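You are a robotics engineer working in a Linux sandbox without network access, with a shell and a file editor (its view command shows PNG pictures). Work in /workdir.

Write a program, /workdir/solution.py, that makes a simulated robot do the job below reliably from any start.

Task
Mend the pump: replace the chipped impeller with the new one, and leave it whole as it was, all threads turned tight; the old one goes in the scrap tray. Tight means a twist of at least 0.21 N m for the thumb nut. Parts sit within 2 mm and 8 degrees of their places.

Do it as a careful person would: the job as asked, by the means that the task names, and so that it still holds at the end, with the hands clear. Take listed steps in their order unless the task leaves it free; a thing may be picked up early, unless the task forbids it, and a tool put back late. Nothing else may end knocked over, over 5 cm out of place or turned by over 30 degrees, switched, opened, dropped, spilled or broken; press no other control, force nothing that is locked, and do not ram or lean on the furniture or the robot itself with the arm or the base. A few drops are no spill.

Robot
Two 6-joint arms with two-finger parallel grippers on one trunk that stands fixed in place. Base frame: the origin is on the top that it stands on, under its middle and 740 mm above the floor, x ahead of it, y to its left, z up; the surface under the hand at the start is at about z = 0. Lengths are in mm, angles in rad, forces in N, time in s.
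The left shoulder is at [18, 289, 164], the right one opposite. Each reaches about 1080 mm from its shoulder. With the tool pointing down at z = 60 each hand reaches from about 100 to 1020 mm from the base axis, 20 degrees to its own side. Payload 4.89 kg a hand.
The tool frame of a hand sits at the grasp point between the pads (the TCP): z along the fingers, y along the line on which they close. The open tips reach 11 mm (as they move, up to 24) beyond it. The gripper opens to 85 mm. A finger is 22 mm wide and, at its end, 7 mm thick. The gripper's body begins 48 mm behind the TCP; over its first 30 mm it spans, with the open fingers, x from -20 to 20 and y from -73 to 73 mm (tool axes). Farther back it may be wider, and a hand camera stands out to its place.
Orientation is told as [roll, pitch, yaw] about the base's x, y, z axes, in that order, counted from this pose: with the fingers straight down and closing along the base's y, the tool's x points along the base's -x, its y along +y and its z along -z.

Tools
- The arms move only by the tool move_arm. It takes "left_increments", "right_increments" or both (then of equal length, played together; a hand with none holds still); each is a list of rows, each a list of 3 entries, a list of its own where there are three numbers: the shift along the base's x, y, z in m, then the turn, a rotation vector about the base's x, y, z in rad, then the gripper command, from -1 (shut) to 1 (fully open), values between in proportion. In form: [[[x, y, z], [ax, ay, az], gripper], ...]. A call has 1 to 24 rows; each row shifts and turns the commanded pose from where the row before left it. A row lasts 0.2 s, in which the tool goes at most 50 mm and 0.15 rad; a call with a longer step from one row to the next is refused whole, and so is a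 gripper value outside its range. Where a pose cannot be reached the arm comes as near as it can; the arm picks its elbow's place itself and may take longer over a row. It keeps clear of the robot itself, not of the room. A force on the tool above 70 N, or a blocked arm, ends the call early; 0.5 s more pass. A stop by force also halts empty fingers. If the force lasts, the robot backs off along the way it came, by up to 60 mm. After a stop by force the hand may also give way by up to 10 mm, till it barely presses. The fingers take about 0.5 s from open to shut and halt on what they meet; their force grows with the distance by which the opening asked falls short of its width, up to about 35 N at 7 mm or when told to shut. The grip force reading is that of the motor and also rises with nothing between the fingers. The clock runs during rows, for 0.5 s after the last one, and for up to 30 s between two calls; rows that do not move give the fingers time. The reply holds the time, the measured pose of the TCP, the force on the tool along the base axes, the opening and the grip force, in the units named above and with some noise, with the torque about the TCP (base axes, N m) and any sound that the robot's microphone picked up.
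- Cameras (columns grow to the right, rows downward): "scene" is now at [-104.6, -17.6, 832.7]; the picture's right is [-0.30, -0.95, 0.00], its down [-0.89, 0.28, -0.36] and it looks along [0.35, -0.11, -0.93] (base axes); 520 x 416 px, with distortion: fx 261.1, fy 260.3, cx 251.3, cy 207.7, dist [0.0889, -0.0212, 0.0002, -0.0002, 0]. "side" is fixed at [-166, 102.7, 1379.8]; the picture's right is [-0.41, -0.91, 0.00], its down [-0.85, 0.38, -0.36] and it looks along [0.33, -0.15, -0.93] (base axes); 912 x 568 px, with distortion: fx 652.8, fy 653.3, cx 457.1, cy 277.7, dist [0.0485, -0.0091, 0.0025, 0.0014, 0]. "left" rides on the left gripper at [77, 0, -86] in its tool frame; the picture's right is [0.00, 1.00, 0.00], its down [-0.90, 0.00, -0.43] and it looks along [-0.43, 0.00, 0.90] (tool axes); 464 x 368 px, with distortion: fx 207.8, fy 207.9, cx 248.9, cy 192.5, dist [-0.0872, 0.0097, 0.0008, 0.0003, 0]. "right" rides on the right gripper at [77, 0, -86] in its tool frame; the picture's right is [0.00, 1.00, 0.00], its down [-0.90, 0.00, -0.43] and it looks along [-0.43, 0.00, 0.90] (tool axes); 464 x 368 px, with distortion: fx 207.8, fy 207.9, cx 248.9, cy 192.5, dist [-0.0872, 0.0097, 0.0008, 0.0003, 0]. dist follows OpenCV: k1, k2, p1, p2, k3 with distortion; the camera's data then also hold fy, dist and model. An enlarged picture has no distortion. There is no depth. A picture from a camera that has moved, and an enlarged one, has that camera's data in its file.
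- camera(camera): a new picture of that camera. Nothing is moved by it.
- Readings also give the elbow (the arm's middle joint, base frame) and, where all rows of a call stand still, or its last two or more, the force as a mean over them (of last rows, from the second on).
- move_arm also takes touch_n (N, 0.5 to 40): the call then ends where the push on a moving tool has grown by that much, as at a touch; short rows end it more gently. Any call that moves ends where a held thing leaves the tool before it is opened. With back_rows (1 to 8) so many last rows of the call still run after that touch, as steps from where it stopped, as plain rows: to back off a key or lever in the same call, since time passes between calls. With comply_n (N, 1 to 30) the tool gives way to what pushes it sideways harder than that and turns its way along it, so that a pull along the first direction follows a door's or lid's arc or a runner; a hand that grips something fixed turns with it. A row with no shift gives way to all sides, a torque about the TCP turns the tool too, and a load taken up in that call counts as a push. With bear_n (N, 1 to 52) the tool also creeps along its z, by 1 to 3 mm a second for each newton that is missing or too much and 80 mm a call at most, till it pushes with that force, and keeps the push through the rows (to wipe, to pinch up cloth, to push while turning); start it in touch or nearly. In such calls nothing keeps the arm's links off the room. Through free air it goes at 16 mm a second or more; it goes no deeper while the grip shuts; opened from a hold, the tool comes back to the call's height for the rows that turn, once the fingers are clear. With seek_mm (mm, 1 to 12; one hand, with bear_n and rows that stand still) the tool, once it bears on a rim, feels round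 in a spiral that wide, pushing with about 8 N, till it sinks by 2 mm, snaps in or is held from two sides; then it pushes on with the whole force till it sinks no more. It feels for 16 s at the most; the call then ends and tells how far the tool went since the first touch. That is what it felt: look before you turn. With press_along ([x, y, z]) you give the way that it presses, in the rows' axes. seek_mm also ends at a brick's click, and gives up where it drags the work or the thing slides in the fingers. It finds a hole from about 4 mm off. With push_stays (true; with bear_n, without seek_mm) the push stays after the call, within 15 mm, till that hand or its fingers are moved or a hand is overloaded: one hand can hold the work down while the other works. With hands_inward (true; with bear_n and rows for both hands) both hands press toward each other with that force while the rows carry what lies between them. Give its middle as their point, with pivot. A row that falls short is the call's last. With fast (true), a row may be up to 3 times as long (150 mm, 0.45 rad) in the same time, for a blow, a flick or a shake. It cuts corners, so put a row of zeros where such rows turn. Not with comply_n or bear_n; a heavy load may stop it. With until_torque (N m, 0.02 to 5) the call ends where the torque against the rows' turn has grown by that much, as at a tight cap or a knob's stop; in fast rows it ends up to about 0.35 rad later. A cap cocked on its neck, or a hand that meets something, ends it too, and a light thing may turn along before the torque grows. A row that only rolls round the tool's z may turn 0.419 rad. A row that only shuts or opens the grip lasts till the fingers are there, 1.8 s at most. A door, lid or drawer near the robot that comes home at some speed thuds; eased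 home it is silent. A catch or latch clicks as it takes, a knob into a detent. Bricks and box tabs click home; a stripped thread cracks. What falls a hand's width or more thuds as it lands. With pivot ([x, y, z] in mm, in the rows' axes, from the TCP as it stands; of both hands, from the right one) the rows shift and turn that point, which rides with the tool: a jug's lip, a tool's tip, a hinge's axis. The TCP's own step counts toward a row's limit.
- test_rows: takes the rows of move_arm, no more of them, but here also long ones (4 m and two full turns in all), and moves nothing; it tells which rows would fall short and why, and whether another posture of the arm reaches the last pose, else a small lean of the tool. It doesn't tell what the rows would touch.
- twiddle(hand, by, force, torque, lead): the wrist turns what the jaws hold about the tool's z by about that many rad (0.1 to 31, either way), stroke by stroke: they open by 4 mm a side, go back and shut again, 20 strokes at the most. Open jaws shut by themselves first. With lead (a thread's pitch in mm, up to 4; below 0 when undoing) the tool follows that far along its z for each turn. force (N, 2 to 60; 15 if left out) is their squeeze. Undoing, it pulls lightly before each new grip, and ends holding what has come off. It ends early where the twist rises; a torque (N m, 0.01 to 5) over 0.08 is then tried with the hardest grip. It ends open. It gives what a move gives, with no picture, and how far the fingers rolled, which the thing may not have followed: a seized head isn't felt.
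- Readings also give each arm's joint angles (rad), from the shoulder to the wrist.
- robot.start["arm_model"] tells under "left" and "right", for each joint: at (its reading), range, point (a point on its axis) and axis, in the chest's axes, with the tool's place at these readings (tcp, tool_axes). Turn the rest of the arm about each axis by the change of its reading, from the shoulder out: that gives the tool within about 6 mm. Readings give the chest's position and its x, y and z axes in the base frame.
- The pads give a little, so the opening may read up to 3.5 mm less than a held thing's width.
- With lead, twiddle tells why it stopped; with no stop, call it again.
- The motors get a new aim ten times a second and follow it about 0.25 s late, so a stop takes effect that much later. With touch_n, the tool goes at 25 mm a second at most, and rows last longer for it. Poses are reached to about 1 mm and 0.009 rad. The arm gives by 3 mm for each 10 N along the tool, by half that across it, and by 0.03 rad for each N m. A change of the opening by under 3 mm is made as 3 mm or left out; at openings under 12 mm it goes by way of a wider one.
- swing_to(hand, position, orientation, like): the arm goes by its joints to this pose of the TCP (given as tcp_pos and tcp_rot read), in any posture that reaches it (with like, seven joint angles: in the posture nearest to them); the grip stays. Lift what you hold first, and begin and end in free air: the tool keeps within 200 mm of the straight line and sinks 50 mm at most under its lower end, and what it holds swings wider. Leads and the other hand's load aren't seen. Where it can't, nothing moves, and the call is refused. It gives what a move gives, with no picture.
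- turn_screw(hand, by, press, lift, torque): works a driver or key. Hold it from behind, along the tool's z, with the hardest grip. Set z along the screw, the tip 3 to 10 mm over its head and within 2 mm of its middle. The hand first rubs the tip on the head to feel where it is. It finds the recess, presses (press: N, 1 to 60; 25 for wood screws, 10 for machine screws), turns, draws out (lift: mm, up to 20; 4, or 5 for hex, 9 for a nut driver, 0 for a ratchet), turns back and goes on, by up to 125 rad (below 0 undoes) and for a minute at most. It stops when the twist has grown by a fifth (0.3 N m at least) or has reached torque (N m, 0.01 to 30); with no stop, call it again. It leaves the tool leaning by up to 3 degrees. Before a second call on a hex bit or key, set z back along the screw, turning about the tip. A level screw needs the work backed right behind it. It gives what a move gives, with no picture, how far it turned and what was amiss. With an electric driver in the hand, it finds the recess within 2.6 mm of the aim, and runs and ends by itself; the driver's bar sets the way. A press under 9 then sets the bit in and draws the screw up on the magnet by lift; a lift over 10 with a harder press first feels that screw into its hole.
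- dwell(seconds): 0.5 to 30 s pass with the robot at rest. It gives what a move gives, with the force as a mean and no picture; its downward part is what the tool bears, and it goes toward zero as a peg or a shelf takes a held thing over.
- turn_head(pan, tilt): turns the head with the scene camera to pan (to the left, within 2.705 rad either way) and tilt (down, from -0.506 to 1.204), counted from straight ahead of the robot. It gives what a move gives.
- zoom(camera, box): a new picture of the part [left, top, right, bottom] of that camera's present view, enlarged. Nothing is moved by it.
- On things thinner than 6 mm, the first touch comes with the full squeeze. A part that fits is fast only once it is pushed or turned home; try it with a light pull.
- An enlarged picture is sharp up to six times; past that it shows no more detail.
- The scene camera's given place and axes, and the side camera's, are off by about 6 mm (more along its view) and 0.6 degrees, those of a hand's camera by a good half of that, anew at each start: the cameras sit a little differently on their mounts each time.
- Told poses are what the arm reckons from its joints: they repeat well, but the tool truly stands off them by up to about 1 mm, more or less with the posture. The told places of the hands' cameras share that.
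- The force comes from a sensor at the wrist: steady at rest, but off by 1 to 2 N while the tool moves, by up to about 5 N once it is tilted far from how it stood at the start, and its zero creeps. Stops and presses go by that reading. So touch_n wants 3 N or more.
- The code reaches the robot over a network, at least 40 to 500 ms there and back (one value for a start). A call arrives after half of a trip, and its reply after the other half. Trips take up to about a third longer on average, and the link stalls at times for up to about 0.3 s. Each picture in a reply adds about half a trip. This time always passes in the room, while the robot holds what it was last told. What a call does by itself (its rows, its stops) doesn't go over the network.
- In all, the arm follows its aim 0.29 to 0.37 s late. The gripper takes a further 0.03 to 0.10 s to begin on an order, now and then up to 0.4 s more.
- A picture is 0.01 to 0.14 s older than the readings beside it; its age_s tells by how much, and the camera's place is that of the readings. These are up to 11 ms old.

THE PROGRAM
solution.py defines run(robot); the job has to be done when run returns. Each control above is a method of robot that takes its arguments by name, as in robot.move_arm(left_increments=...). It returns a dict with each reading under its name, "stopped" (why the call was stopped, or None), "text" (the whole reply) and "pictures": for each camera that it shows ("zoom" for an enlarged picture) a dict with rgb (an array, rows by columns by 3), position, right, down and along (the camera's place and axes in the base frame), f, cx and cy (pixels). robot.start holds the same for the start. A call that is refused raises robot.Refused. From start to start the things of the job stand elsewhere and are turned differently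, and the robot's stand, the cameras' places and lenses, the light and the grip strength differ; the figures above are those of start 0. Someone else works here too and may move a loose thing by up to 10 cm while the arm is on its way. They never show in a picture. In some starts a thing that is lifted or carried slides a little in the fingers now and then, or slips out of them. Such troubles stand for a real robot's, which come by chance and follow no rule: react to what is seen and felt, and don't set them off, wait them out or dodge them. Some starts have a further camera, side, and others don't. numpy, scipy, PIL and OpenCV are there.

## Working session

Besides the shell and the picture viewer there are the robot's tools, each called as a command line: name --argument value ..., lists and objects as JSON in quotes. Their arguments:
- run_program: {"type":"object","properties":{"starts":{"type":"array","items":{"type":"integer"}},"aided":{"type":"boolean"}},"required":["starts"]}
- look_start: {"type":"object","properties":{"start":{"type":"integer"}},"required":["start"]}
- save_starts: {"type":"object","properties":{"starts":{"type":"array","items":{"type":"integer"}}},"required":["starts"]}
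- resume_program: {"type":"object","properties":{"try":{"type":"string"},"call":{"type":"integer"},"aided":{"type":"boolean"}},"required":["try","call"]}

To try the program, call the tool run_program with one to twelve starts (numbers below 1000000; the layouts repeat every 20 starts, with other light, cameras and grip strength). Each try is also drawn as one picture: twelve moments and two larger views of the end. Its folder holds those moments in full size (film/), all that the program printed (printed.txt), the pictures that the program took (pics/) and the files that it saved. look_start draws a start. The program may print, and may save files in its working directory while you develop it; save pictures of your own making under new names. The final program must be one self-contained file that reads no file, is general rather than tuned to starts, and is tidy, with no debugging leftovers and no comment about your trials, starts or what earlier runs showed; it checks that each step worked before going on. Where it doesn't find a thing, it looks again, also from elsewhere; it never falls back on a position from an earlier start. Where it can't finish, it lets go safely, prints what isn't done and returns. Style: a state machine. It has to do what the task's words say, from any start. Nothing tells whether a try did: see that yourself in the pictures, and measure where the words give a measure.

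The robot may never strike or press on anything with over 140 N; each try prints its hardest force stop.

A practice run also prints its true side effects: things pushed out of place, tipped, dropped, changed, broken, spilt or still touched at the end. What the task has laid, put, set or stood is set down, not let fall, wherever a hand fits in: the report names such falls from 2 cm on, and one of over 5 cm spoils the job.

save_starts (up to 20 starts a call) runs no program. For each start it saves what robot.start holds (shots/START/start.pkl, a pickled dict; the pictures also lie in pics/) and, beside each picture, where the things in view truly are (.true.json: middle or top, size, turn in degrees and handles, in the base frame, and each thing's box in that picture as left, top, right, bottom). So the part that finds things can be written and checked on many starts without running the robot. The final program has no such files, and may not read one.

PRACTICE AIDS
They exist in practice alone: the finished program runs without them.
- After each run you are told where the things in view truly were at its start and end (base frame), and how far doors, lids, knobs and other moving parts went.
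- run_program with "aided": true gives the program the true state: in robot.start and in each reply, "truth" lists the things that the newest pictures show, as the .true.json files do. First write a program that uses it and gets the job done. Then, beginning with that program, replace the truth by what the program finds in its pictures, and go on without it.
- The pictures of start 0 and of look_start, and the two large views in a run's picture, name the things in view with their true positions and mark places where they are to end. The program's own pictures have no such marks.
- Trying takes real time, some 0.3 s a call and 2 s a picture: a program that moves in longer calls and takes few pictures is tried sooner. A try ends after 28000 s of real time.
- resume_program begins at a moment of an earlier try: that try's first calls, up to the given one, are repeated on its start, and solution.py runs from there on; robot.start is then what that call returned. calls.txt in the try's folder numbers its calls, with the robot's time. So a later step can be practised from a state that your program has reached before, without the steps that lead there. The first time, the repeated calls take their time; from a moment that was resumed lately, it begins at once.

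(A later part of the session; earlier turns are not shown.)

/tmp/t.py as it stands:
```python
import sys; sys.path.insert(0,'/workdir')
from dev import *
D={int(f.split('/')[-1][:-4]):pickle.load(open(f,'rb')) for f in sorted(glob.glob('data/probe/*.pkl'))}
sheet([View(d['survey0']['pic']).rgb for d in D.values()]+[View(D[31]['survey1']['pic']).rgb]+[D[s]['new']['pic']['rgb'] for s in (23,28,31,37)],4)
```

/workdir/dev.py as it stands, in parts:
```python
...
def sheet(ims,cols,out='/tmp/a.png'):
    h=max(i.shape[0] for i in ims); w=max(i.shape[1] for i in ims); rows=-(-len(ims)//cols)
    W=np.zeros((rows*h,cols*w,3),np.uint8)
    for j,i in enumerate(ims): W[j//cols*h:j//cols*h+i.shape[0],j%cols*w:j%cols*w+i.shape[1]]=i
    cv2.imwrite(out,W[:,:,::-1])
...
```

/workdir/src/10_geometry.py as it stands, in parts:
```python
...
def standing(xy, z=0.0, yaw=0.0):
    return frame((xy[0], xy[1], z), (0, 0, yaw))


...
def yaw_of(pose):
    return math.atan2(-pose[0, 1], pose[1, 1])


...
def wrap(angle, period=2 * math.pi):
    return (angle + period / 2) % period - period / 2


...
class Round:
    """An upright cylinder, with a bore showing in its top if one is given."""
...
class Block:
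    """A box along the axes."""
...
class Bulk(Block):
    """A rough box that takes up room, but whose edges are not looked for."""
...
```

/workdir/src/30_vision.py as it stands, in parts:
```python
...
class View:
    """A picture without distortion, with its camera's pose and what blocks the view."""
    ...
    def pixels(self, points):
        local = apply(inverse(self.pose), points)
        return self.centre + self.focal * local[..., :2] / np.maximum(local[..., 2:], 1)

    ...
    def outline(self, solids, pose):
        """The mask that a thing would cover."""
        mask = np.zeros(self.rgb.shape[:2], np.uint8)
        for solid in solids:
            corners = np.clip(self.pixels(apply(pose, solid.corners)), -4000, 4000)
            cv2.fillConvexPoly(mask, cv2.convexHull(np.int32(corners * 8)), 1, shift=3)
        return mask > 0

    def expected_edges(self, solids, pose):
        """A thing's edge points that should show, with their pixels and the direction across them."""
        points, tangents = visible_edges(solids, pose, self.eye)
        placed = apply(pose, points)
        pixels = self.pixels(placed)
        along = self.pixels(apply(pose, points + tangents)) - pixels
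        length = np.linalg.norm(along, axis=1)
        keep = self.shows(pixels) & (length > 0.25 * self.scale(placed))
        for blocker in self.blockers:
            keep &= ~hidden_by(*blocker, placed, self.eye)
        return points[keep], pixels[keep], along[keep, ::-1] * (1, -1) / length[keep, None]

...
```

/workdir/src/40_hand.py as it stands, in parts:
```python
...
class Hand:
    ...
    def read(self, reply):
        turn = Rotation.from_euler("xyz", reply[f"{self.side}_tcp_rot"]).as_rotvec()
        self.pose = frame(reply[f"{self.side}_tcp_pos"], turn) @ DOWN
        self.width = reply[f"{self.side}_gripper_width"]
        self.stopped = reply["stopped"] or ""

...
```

View /tmp/a.png

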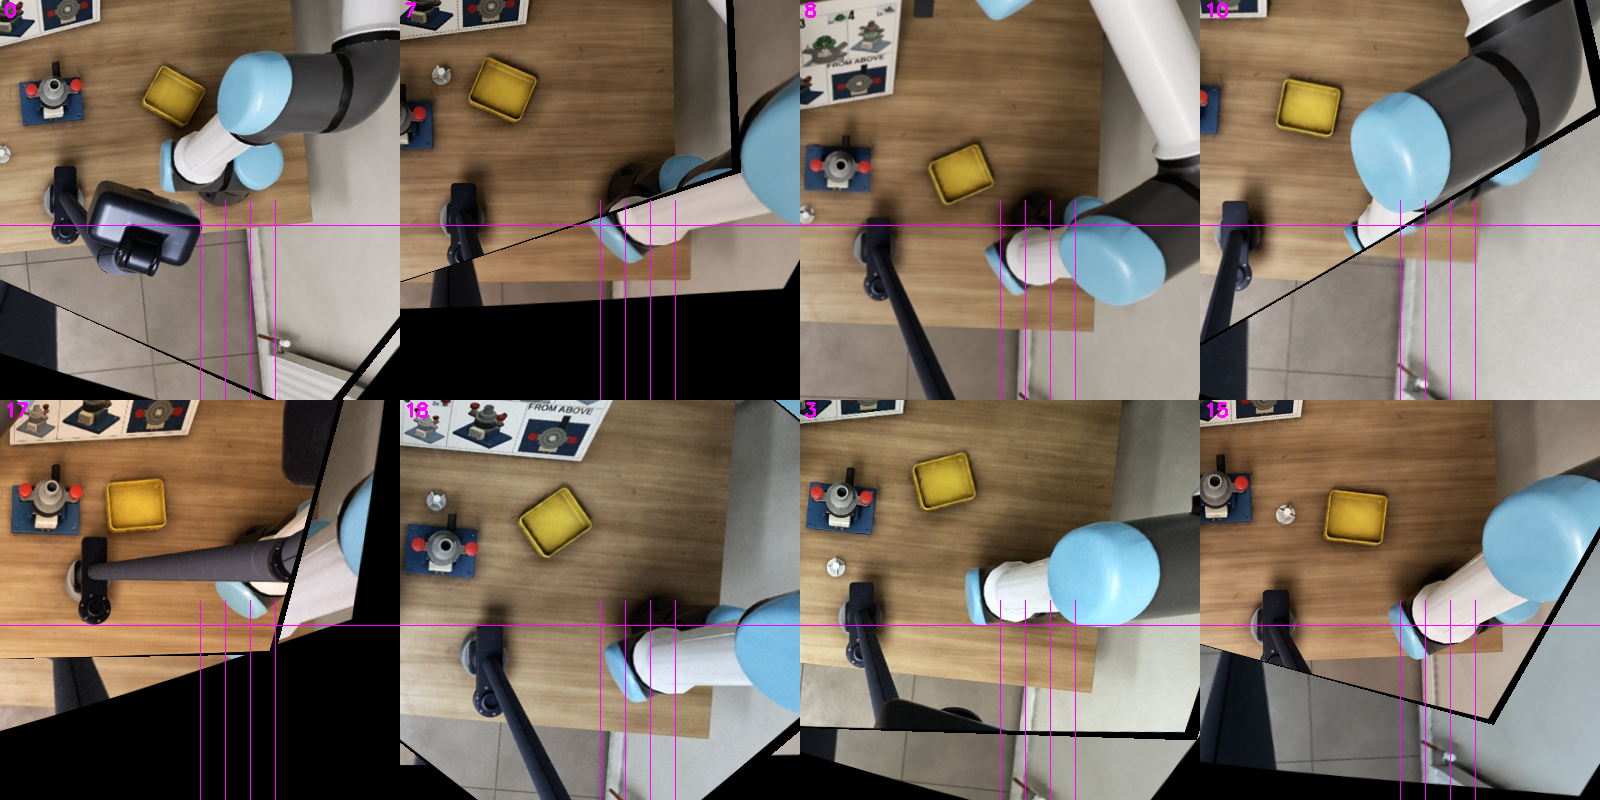

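```bash
cd /workdir && sed -i 's/(23,28,31,37)/(23,28,27,37)/' /tmp/t.py && python /tmp/t.py
```

```text
(no output)
```

View /tmp/a.png

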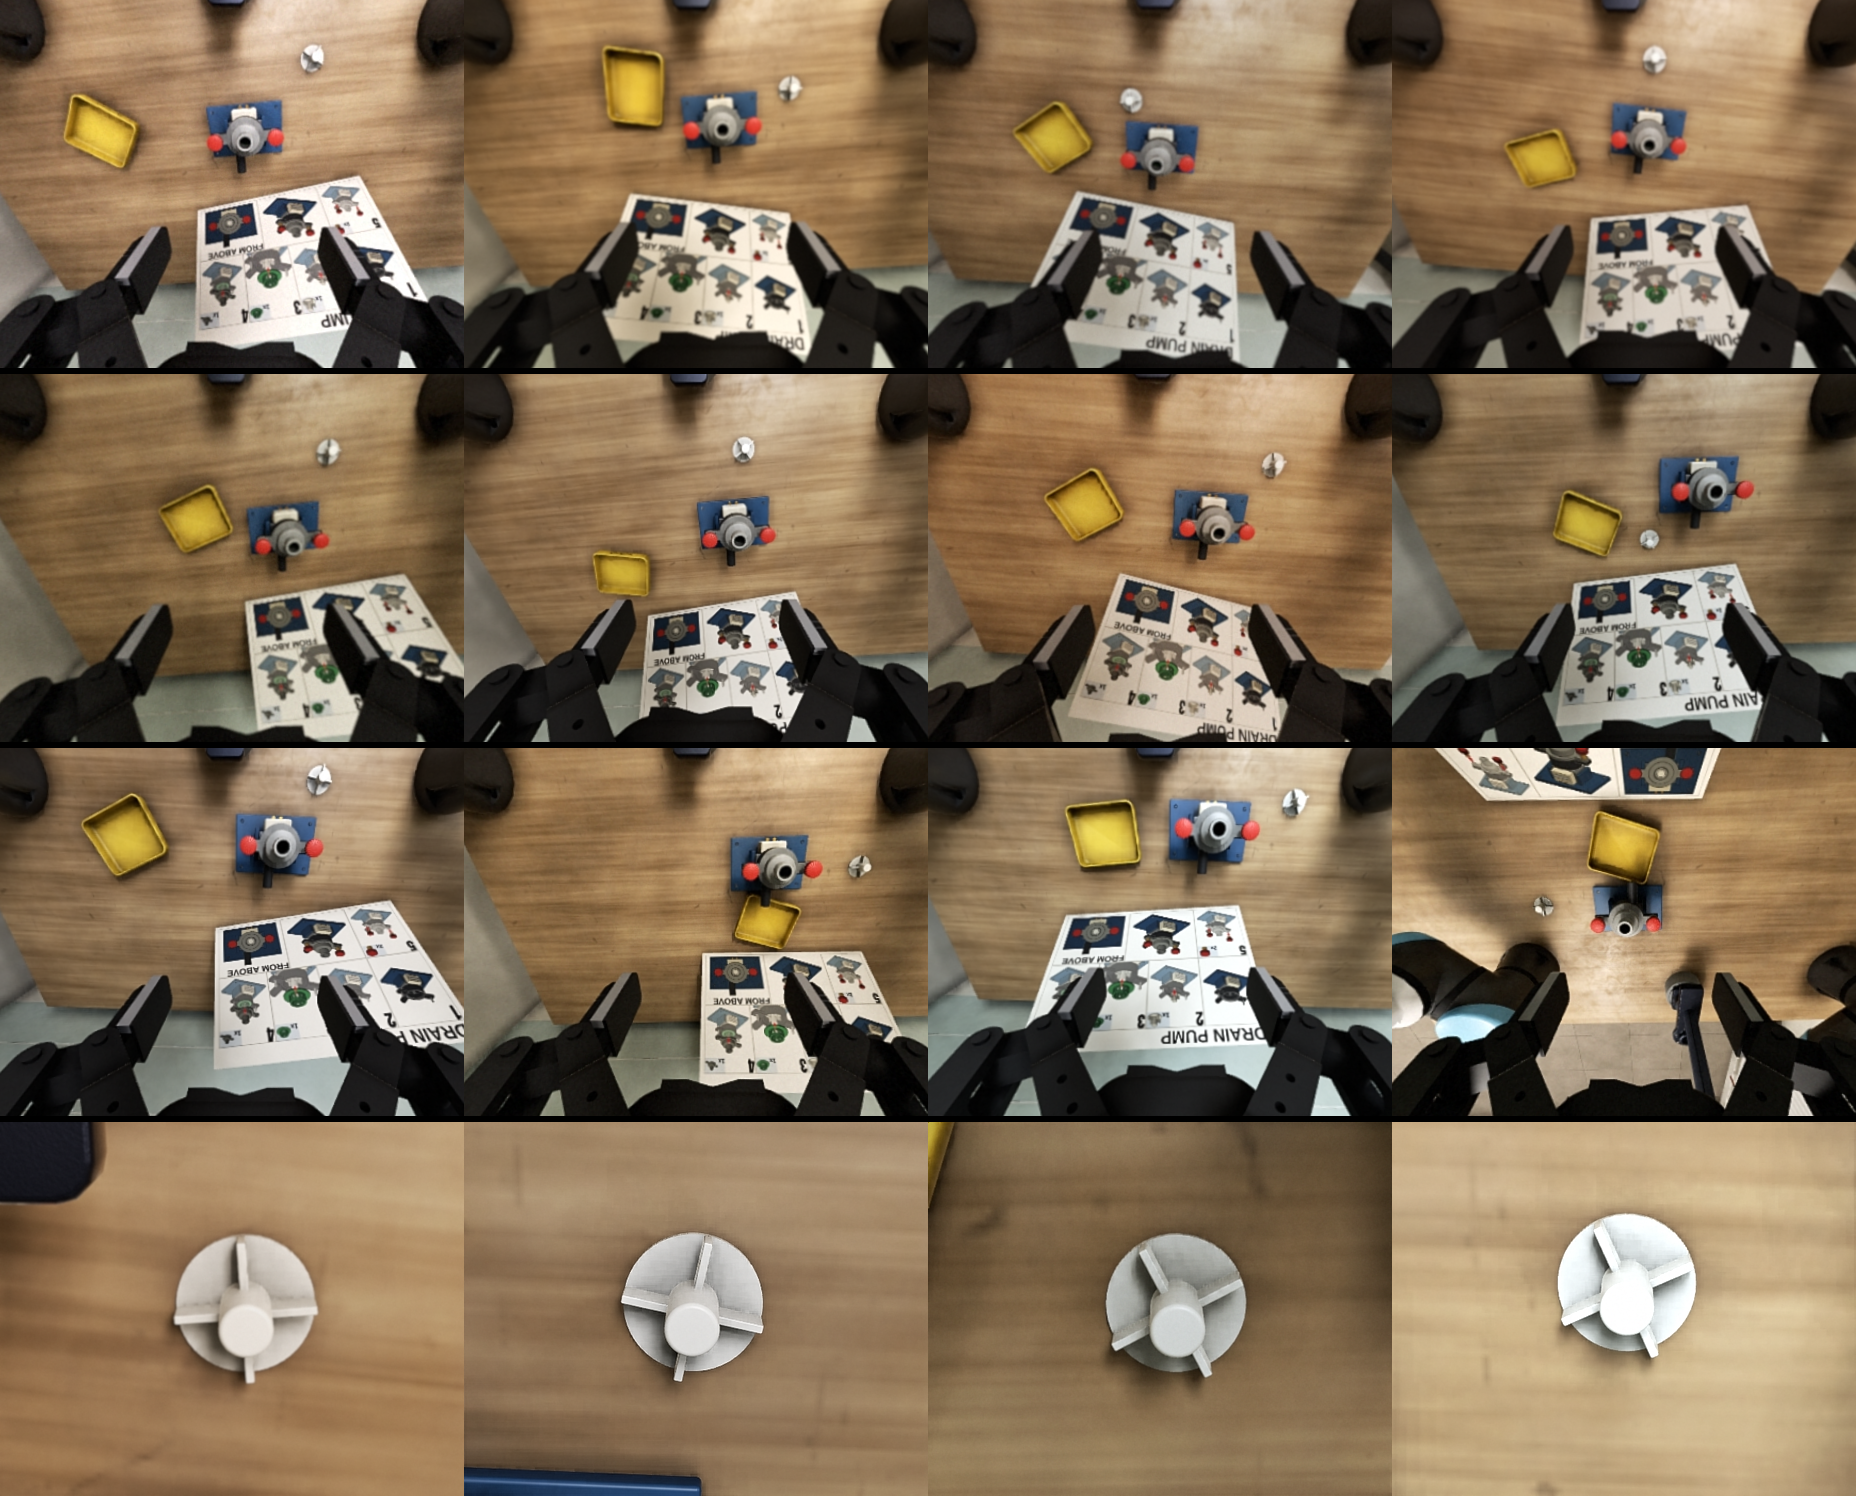

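```bash
cd /workdir && cat > src/20_things.py <<'E'
# ---------------------------------------------------------------------------
# The things of the job. Each has its frame in the middle of its foot; the
# pump's studs lie along its y.
# ---------------------------------------------------------------------------

STUDS = (-54, 54)
IMPELLER_SEAT, STRAINER_SEAT, COVER_SEAT, NUT_SEAT, STUD_TOP = 64, 80, 84, 90, 103
TRAY_FLOOR, TRAY_RIM = 4, 28


def nut_solids(y=0, z=0):
    return [Round(6.8, z, z + 16.6, (0, y)), Round(13.85, z + 16.6, z + 25.9, (0, y))]


def cover_solids(z=0):
    ears = [solid for y in STUDS for solid in (Block((-9, 9), (0.6 * y, 0.9 * y), (z, z + 6)),
                                               Round(11, z, z + 6, (0, y), bore=3.5))]
    return ears + [Round(36, z, z + 6), Round(25.9, z + 6, z + 21.5), Round(13.1, z + 21.5, z + 43),
                   Round(14, z + 43, z + 48, bore=10)]


def finger_solids(opening):
    """The gripper in its tool frame; the fingers reach farther as they close."""
    gap, tip = opening / 2, 23 - 12 * (opening / 85) ** 2.4
    return [Block((-20, 20), (-73, 73), (-78, -45))] + [
        solid for side in (-1, 1) for solid in (
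            Block((-11, 11), (side * gap, side * (gap + 7.5)), (tip - 38, tip)),
            Block((-8, 8), (side * (gap + 7.5), side * (gap + 14)), (tip - 38, tip - 4)),
            Block((-18, 18), (side * gap, side * (0.6 * gap + 38)), (-45, tip - 40)))]


IMPELLER_SOLIDS = [Round(22, 0, 3), Round(8, 3, 29.8),
                   Block((-22, 22), (-1.25, 1.25), (3, 14)), Block((-1.25, 1.25), (-22, 22), (3, 14))]
STRAINER_SOLIDS = [Round(30, 0, 3), Round(18, 3, 22, bore=14)]
PUMP_BODY = [Block((-54.8, 54.8), (-79.8, 79.8), (0, 8.5)), Round(36, 56, COVER_SEAT),
             Bulk((-30, 30), (-42, 42), (8.5, 56)), Bulk((-52, -30), (-23, 23), (8.5, 46)),
             Bulk((30, 78), (-23, -3), (58, 78))] + [
    solid for y in STUDS for solid in (Block((-10.7, 10.7), (0.6 * y, 1.185 * y), (76, COVER_SEAT)),
                                       Round(3, COVER_SEAT, STUD_TOP, (0, y)))]
WHOLE_PUMP = PUMP_BODY + cover_solids(COVER_SEAT) + [s for y in STUDS for s in nut_solids(y, NUT_SEAT)]
TRAY_WALLS = [wall for side in (-1, 1) for wall in (Block((60 * side, 66 * side), (-56, 56), (0, TRAY_RIM)),
                                                    Block((-66, 66), (50 * side, 56 * side), (0, TRAY_RIM)))]
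LEAFLET_TENT = [Block((-96 + 0.51 * z, 97), (-210, 210), (z, z + 27)) for z in range(0, 265, 27)]
HAND_CAMERA = [Block((20, 102), (-23, 23), (-110, -62)), Round(48, -200, -78)]
MAST = [Block((-60, 70), (-45, 45), (0, 130)), Round(45, 0, 900)]
ARM_FOOT = [Round(80, 0, 230)]


def patch(xs, ys, z, count=5):
    return np.array([(x, y, z) for x in np.linspace(*xs, count) for y in np.linspace(*ys, count)])


def border(x, y, z):
    points = patch((-x, x), (-y, y), z, 9)
    return points[(np.abs(points[:, 0]) == x) ^ (np.abs(points[:, 1]) == y)]


def leaflet_border(inset):
    """Points round the lower part of the leaflet's leaning face."""
    face = [(inset, y) for y in np.linspace(-200, 200, 15)]
    face += [(up, side * (210 - inset)) for up in range(15, 130, 15) for side in (-1, 1)]
    return np.array([(-96 + 0.454 * up, y, 0.891 * up) for up, y in face])


# What a thing looks like from afar: (colour, weight, points); a negative weight wants another colour.
PUMP_LOOKS = [("red", 0.5, np.vstack([patch((-9, 9), (y - 9, y + 9), 116, 3) for y in STUDS])),
              ("blue", 0.25, np.vstack([patch((-48, 48), (y, y + 22), 8, 4) for y in (-74, 52)])),
              ("pale", 0.25, border(17, 17, 105)[::2])]
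TRAY_LOOKS = [("yellow", 0.3, border(60, 50, TRAY_RIM)), ("yellow", 0.3, patch((-52, 52), (-42, 42), TRAY_RIM)),
              ("yellow", -0.4, border(71, 61, TRAY_RIM))]
LEAFLET_LOOKS = [("pale", 0.2, leaflet_border(6)), ("wood", -0.2, leaflet_border(20)),
                 ("wood", -0.2, leaflet_border(70)), ("wood", 0.2, leaflet_border(-7)),
                 ("wood", 0.2, leaflet_border(-22))]


E
cat > src/32_finding.py <<'E'
def colour_masks(view, wood):
    """Which pixels have which colour, judged against the bench so that casts drop out."""
    shade = np.log((view.tone + 10) / (wood + 10))
    red, light, blue = shade[..., 0] - shade[..., 1], shade[..., 1], shade[..., 2] - shade[..., 1]
    masks = {"red": (red > 0.45) & (blue > 0), "yellow": (blue < -0.45) & (red < 0.2),
             "green": (red < -0.55) & (blue < 0.3), "blue": (red < -0.45) & (blue > 0.55)}
    vivid = np.any(list(masks.values()), axis=0)
    masks["pale"] = ~vivid & (blue - red > 0.33) & (light > -0.5)
    masks["wood"] = ~vivid & (blue - red <= 0.33)
    return masks


def sweep(view, masks, looks, places):
    """How well (up to 1) a thing's looks agree with the picture at each of many (x, y, yaw)."""
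    x, y, yaw = (column[:, None] for column in places.T)
    unseen, score = view.unseen(), 0
    for colour, weight, points in looks:
        placed = np.stack(np.broadcast_arrays(x + points[:, 0] * np.cos(yaw) - points[:, 1] * np.sin(yaw),
                                              y + points[:, 0] * np.sin(yaw) + points[:, 1] * np.cos(yaw),
                                              points[:, 2]), axis=-1)
        score += weight * sample(np.where(unseen, 0, 2.0 * masks[colour] - 1), view.pixels(placed)).mean(axis=1)
    return score


def sample(image, pixels):
    """The image's values at these pixels, zero outside it."""
    columns, rows = np.moveaxis(np.clip(np.int32(pixels + 1.5), 0, np.add(image.shape[::-1], 1)), -1, 0)
    return np.pad(image, 1)[rows, columns]


def grid(*axes):
    return np.stack(np.meshgrid(*axes, indexing="ij"), axis=-1).reshape(-1, len(axes))


BENCH_X, BENCH_Y = (20, 720), (-460, 520)


def find_large(view, masks, looks, yaws):
    """The best place on the bench for a thing's looks, or None if none is good."""
    places = grid(np.arange(*BENCH_X, 12), np.arange(*BENCH_Y, 12), yaws)
    for step in (4, 1.5, 0):
        score = sweep(view, masks, looks, places)
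        best = places[score.argmax()]
        places = best + grid(*[np.arange(-4, 5)] * 3) * (step, step, step / 100)
    return standing(best, 0, best[2]), score.max()


E
python - <<'E'
p='/workdir/src/30_vision.py'; s=open(p).read()
s=s.replace('''    def expected_edges(''','''    def unseen(self):
        """The pixels that the blockers cover."""
        return np.any([self.outline(*blocker) for blocker in self.blockers], axis=0)

    def expected_edges(''')
open(p,'w').write(s)
E
cat > /tmp/t.py <<'E'
import sys,time; sys.path.insert(0,'/workdir')
from dev import *
D={int(f.split('/')[-1][:-4]):pickle.load(open(f,'rb')) for f in sorted(glob.glob('data/probe/*.pkl'))}
ims=[]
COL=dict(red=(255,0,0),yellow=(255,255,0),green=(0,255,0),blue=(0,0,255),pale=(255,255,255),wood=(120,80,40))
for s,d in D.items():
  for k in ('survey0','survey1'):
    e=d[k]; v=View(e['pic'],blockers=[(finger_solids(e['width']),e['pose'])])
    if k=='survey0': wood=np.median(v.tone[:200].reshape(-1,3),axis=0)
    M=colour_masks(v,wood); im=np.zeros_like(v.rgb)
    for c in COL: im[M[c]]=COL[c]
    im[v.unseen()]//=2; im[v.unseen()]+=60
    t0=time.time(); out=[]
    for n,looks,yaws,off in (('pump cover',PUMP_LOOKS,np.arange(-1.5,1.6,.2),90),('pump scrap',TRAY_LOOKS,np.arange(-1.5,1.6,.2),0),('pump leaflet',LEAFLET_LOOKS,np.arange(-.6,.61,.08),90)):
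        P,sc=find_large(v,M,looks,yaws); t=d['T'][n]; c=t.get('centre') or t['top']
        out.append('%s %5.1f %5.1f %5.1f sc %.2f'%(n[5:],P[0,3]-c[0],P[1,3]-c[1],math.degrees(wrap(yaw_of(P)-math.radians(t['yaw']+off),math.pi)),sc))
    print(s,k,*out,'%.1fs'%(time.time()-t0))
    if k=='survey0' or s in(20,22,27,28,31): ims.append(im)
sheet(ims,4)
E
python /tmp/t.py
```

```text
20 survey0 cover  -4.0  -3.0  -0.1 sc 0.79 scrap  -9.5   1.5  -1.6 sc 1.00 leaflet  -4.0  -3.5   0.6 sc 0.99 1.5s
20 survey1 cover   3.0   2.0   0.2 sc 0.38 scrap   9.0  13.5   1.9 sc 0.83 leaflet   1.5   0.5  -0.2 sc 0.89 1.4s
21 survey0 cover  -3.0  -3.0   0.9 sc 0.77 scrap  -1.5  -5.0  -1.2 sc 1.00 leaflet  -2.5  -7.5   1.1 sc 0.83 1.4s
21 survey1 cover 257.0 -187.5 -10.3 sc 0.08 scrap   7.5   6.0  -1.2 sc 1.00 leaflet   1.5   5.0   0.6 sc 0.89 1.3s
22 survey0 cover   2.0  -0.5  -1.2 sc 0.75 scrap  -2.5   3.5   1.6 sc 1.00 leaflet  -1.0  -2.5   0.1 sc 0.98 1.4s
22 survey1 cover   1.0  -0.5  -1.2 sc 0.67 scrap   1.5   3.5  -1.3 sc 1.00 leaflet  -2.5  -2.5   0.1 sc 0.72 1.4s
23 survey0 cover   1.0   1.5  -0.0 sc 0.65 scrap  -4.0   5.0   1.8 sc 1.00 leaflet  -3.5   1.5  -0.8 sc 0.95 1.4s
23 survey1 cover   1.0  -1.5  -0.3 sc 0.41 scrap  -1.0   4.0   0.1 sc 1.00 leaflet  -4.5  -7.0  -0.6 sc 0.77 1.5s
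24 survey0 cover   0.5  -3.0   0.6 sc 0.76 scrap  -0.5  -2.5   0.3 sc 1.00 leaflet   1.0  -2.5   0.5 sc 0.99 1.4s
24 survey1 cover   1.0   4.0  -2.6 sc 0.60 scrap   2.0   4.0   0.5 sc 1.00 leaflet   0.0   4.0  -0.4 sc 0.73 1.3s
25 survey0 cover   0.5  -3.5  -1.0 sc 0.73 scrap  -3.0   3.0  -1.5 sc 0.97 leaflet   3.5  -5.0   1.3 sc 0.75 1.3s
25 survey1 cover   2.0   4.0  -1.8 sc 0.51 scrap   0.5  12.0   0.5 sc 1.00 leaflet -619.5 -23.5 -45.4 sc 0.48 1.3s
26 survey0 cover  -1.5  -4.5   2.0 sc 0.74 scrap  -3.5  -7.0  -0.5 sc 1.00 leaflet  -3.0  -4.5   0.4 sc 0.72 1.3s
26 survey1 cover   1.5   5.0   0.3 sc 0.38 scrap   6.0   6.0   1.0 sc 0.98 leaflet  -0.5   2.0   0.1 sc 0.59 1.3s
27 survey0 cover  -0.5   4.0   1.6 sc 0.71 scrap  -2.5   2.0  -2.5 sc 1.00 leaflet  -2.0   4.5   0.7 sc 0.89 1.3s
27 survey1 cover  -0.5  -5.5   1.3 sc 0.31 scrap   0.5  -3.0   0.6 sc 1.00 leaflet  -2.0  -6.5   0.7 sc 0.94 1.2s
28 survey0 cover   2.0  -4.5   0.9 sc 0.68 scrap  -1.0   1.5  -1.8 sc 1.00 leaflet   0.0  -4.0   0.2 sc 1.00 1.3s
28 survey1 cover 280.5 370.5  39.2 sc 0.06 scrap   4.5  10.5  -2.0 sc 1.00 leaflet  -1.5   1.5   0.2 sc 1.00 1.3s
31 survey0 cover  -0.5  -0.5   1.4 sc 0.67 scrap  -5.5  -8.5   1.6 sc 0.98 leaflet  -2.5  -7.5  -0.1 sc 0.97 1.3s
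31 survey1 cover 300.5 -70.0  10.0 sc 0.05 scrap   8.0  -1.5   1.3 sc 1.00 leaflet  -0.5  -4.5  -1.0 sc 0.94 1.3s
37 survey0 cover   1.5  -1.0   0.9 sc 0.52 scrap  -2.0   0.5  -0.9 sc 1.00 leaflet  -2.5   1.5   0.7 sc 1.00 1.3s
37 survey1 cover 306.5 -268.0 -39.5 sc 0.05 scrap  12.5   7.0  -3.2 sc 1.00 leaflet   5.5   3.5   0.7 sc 0.95 1.4s
```

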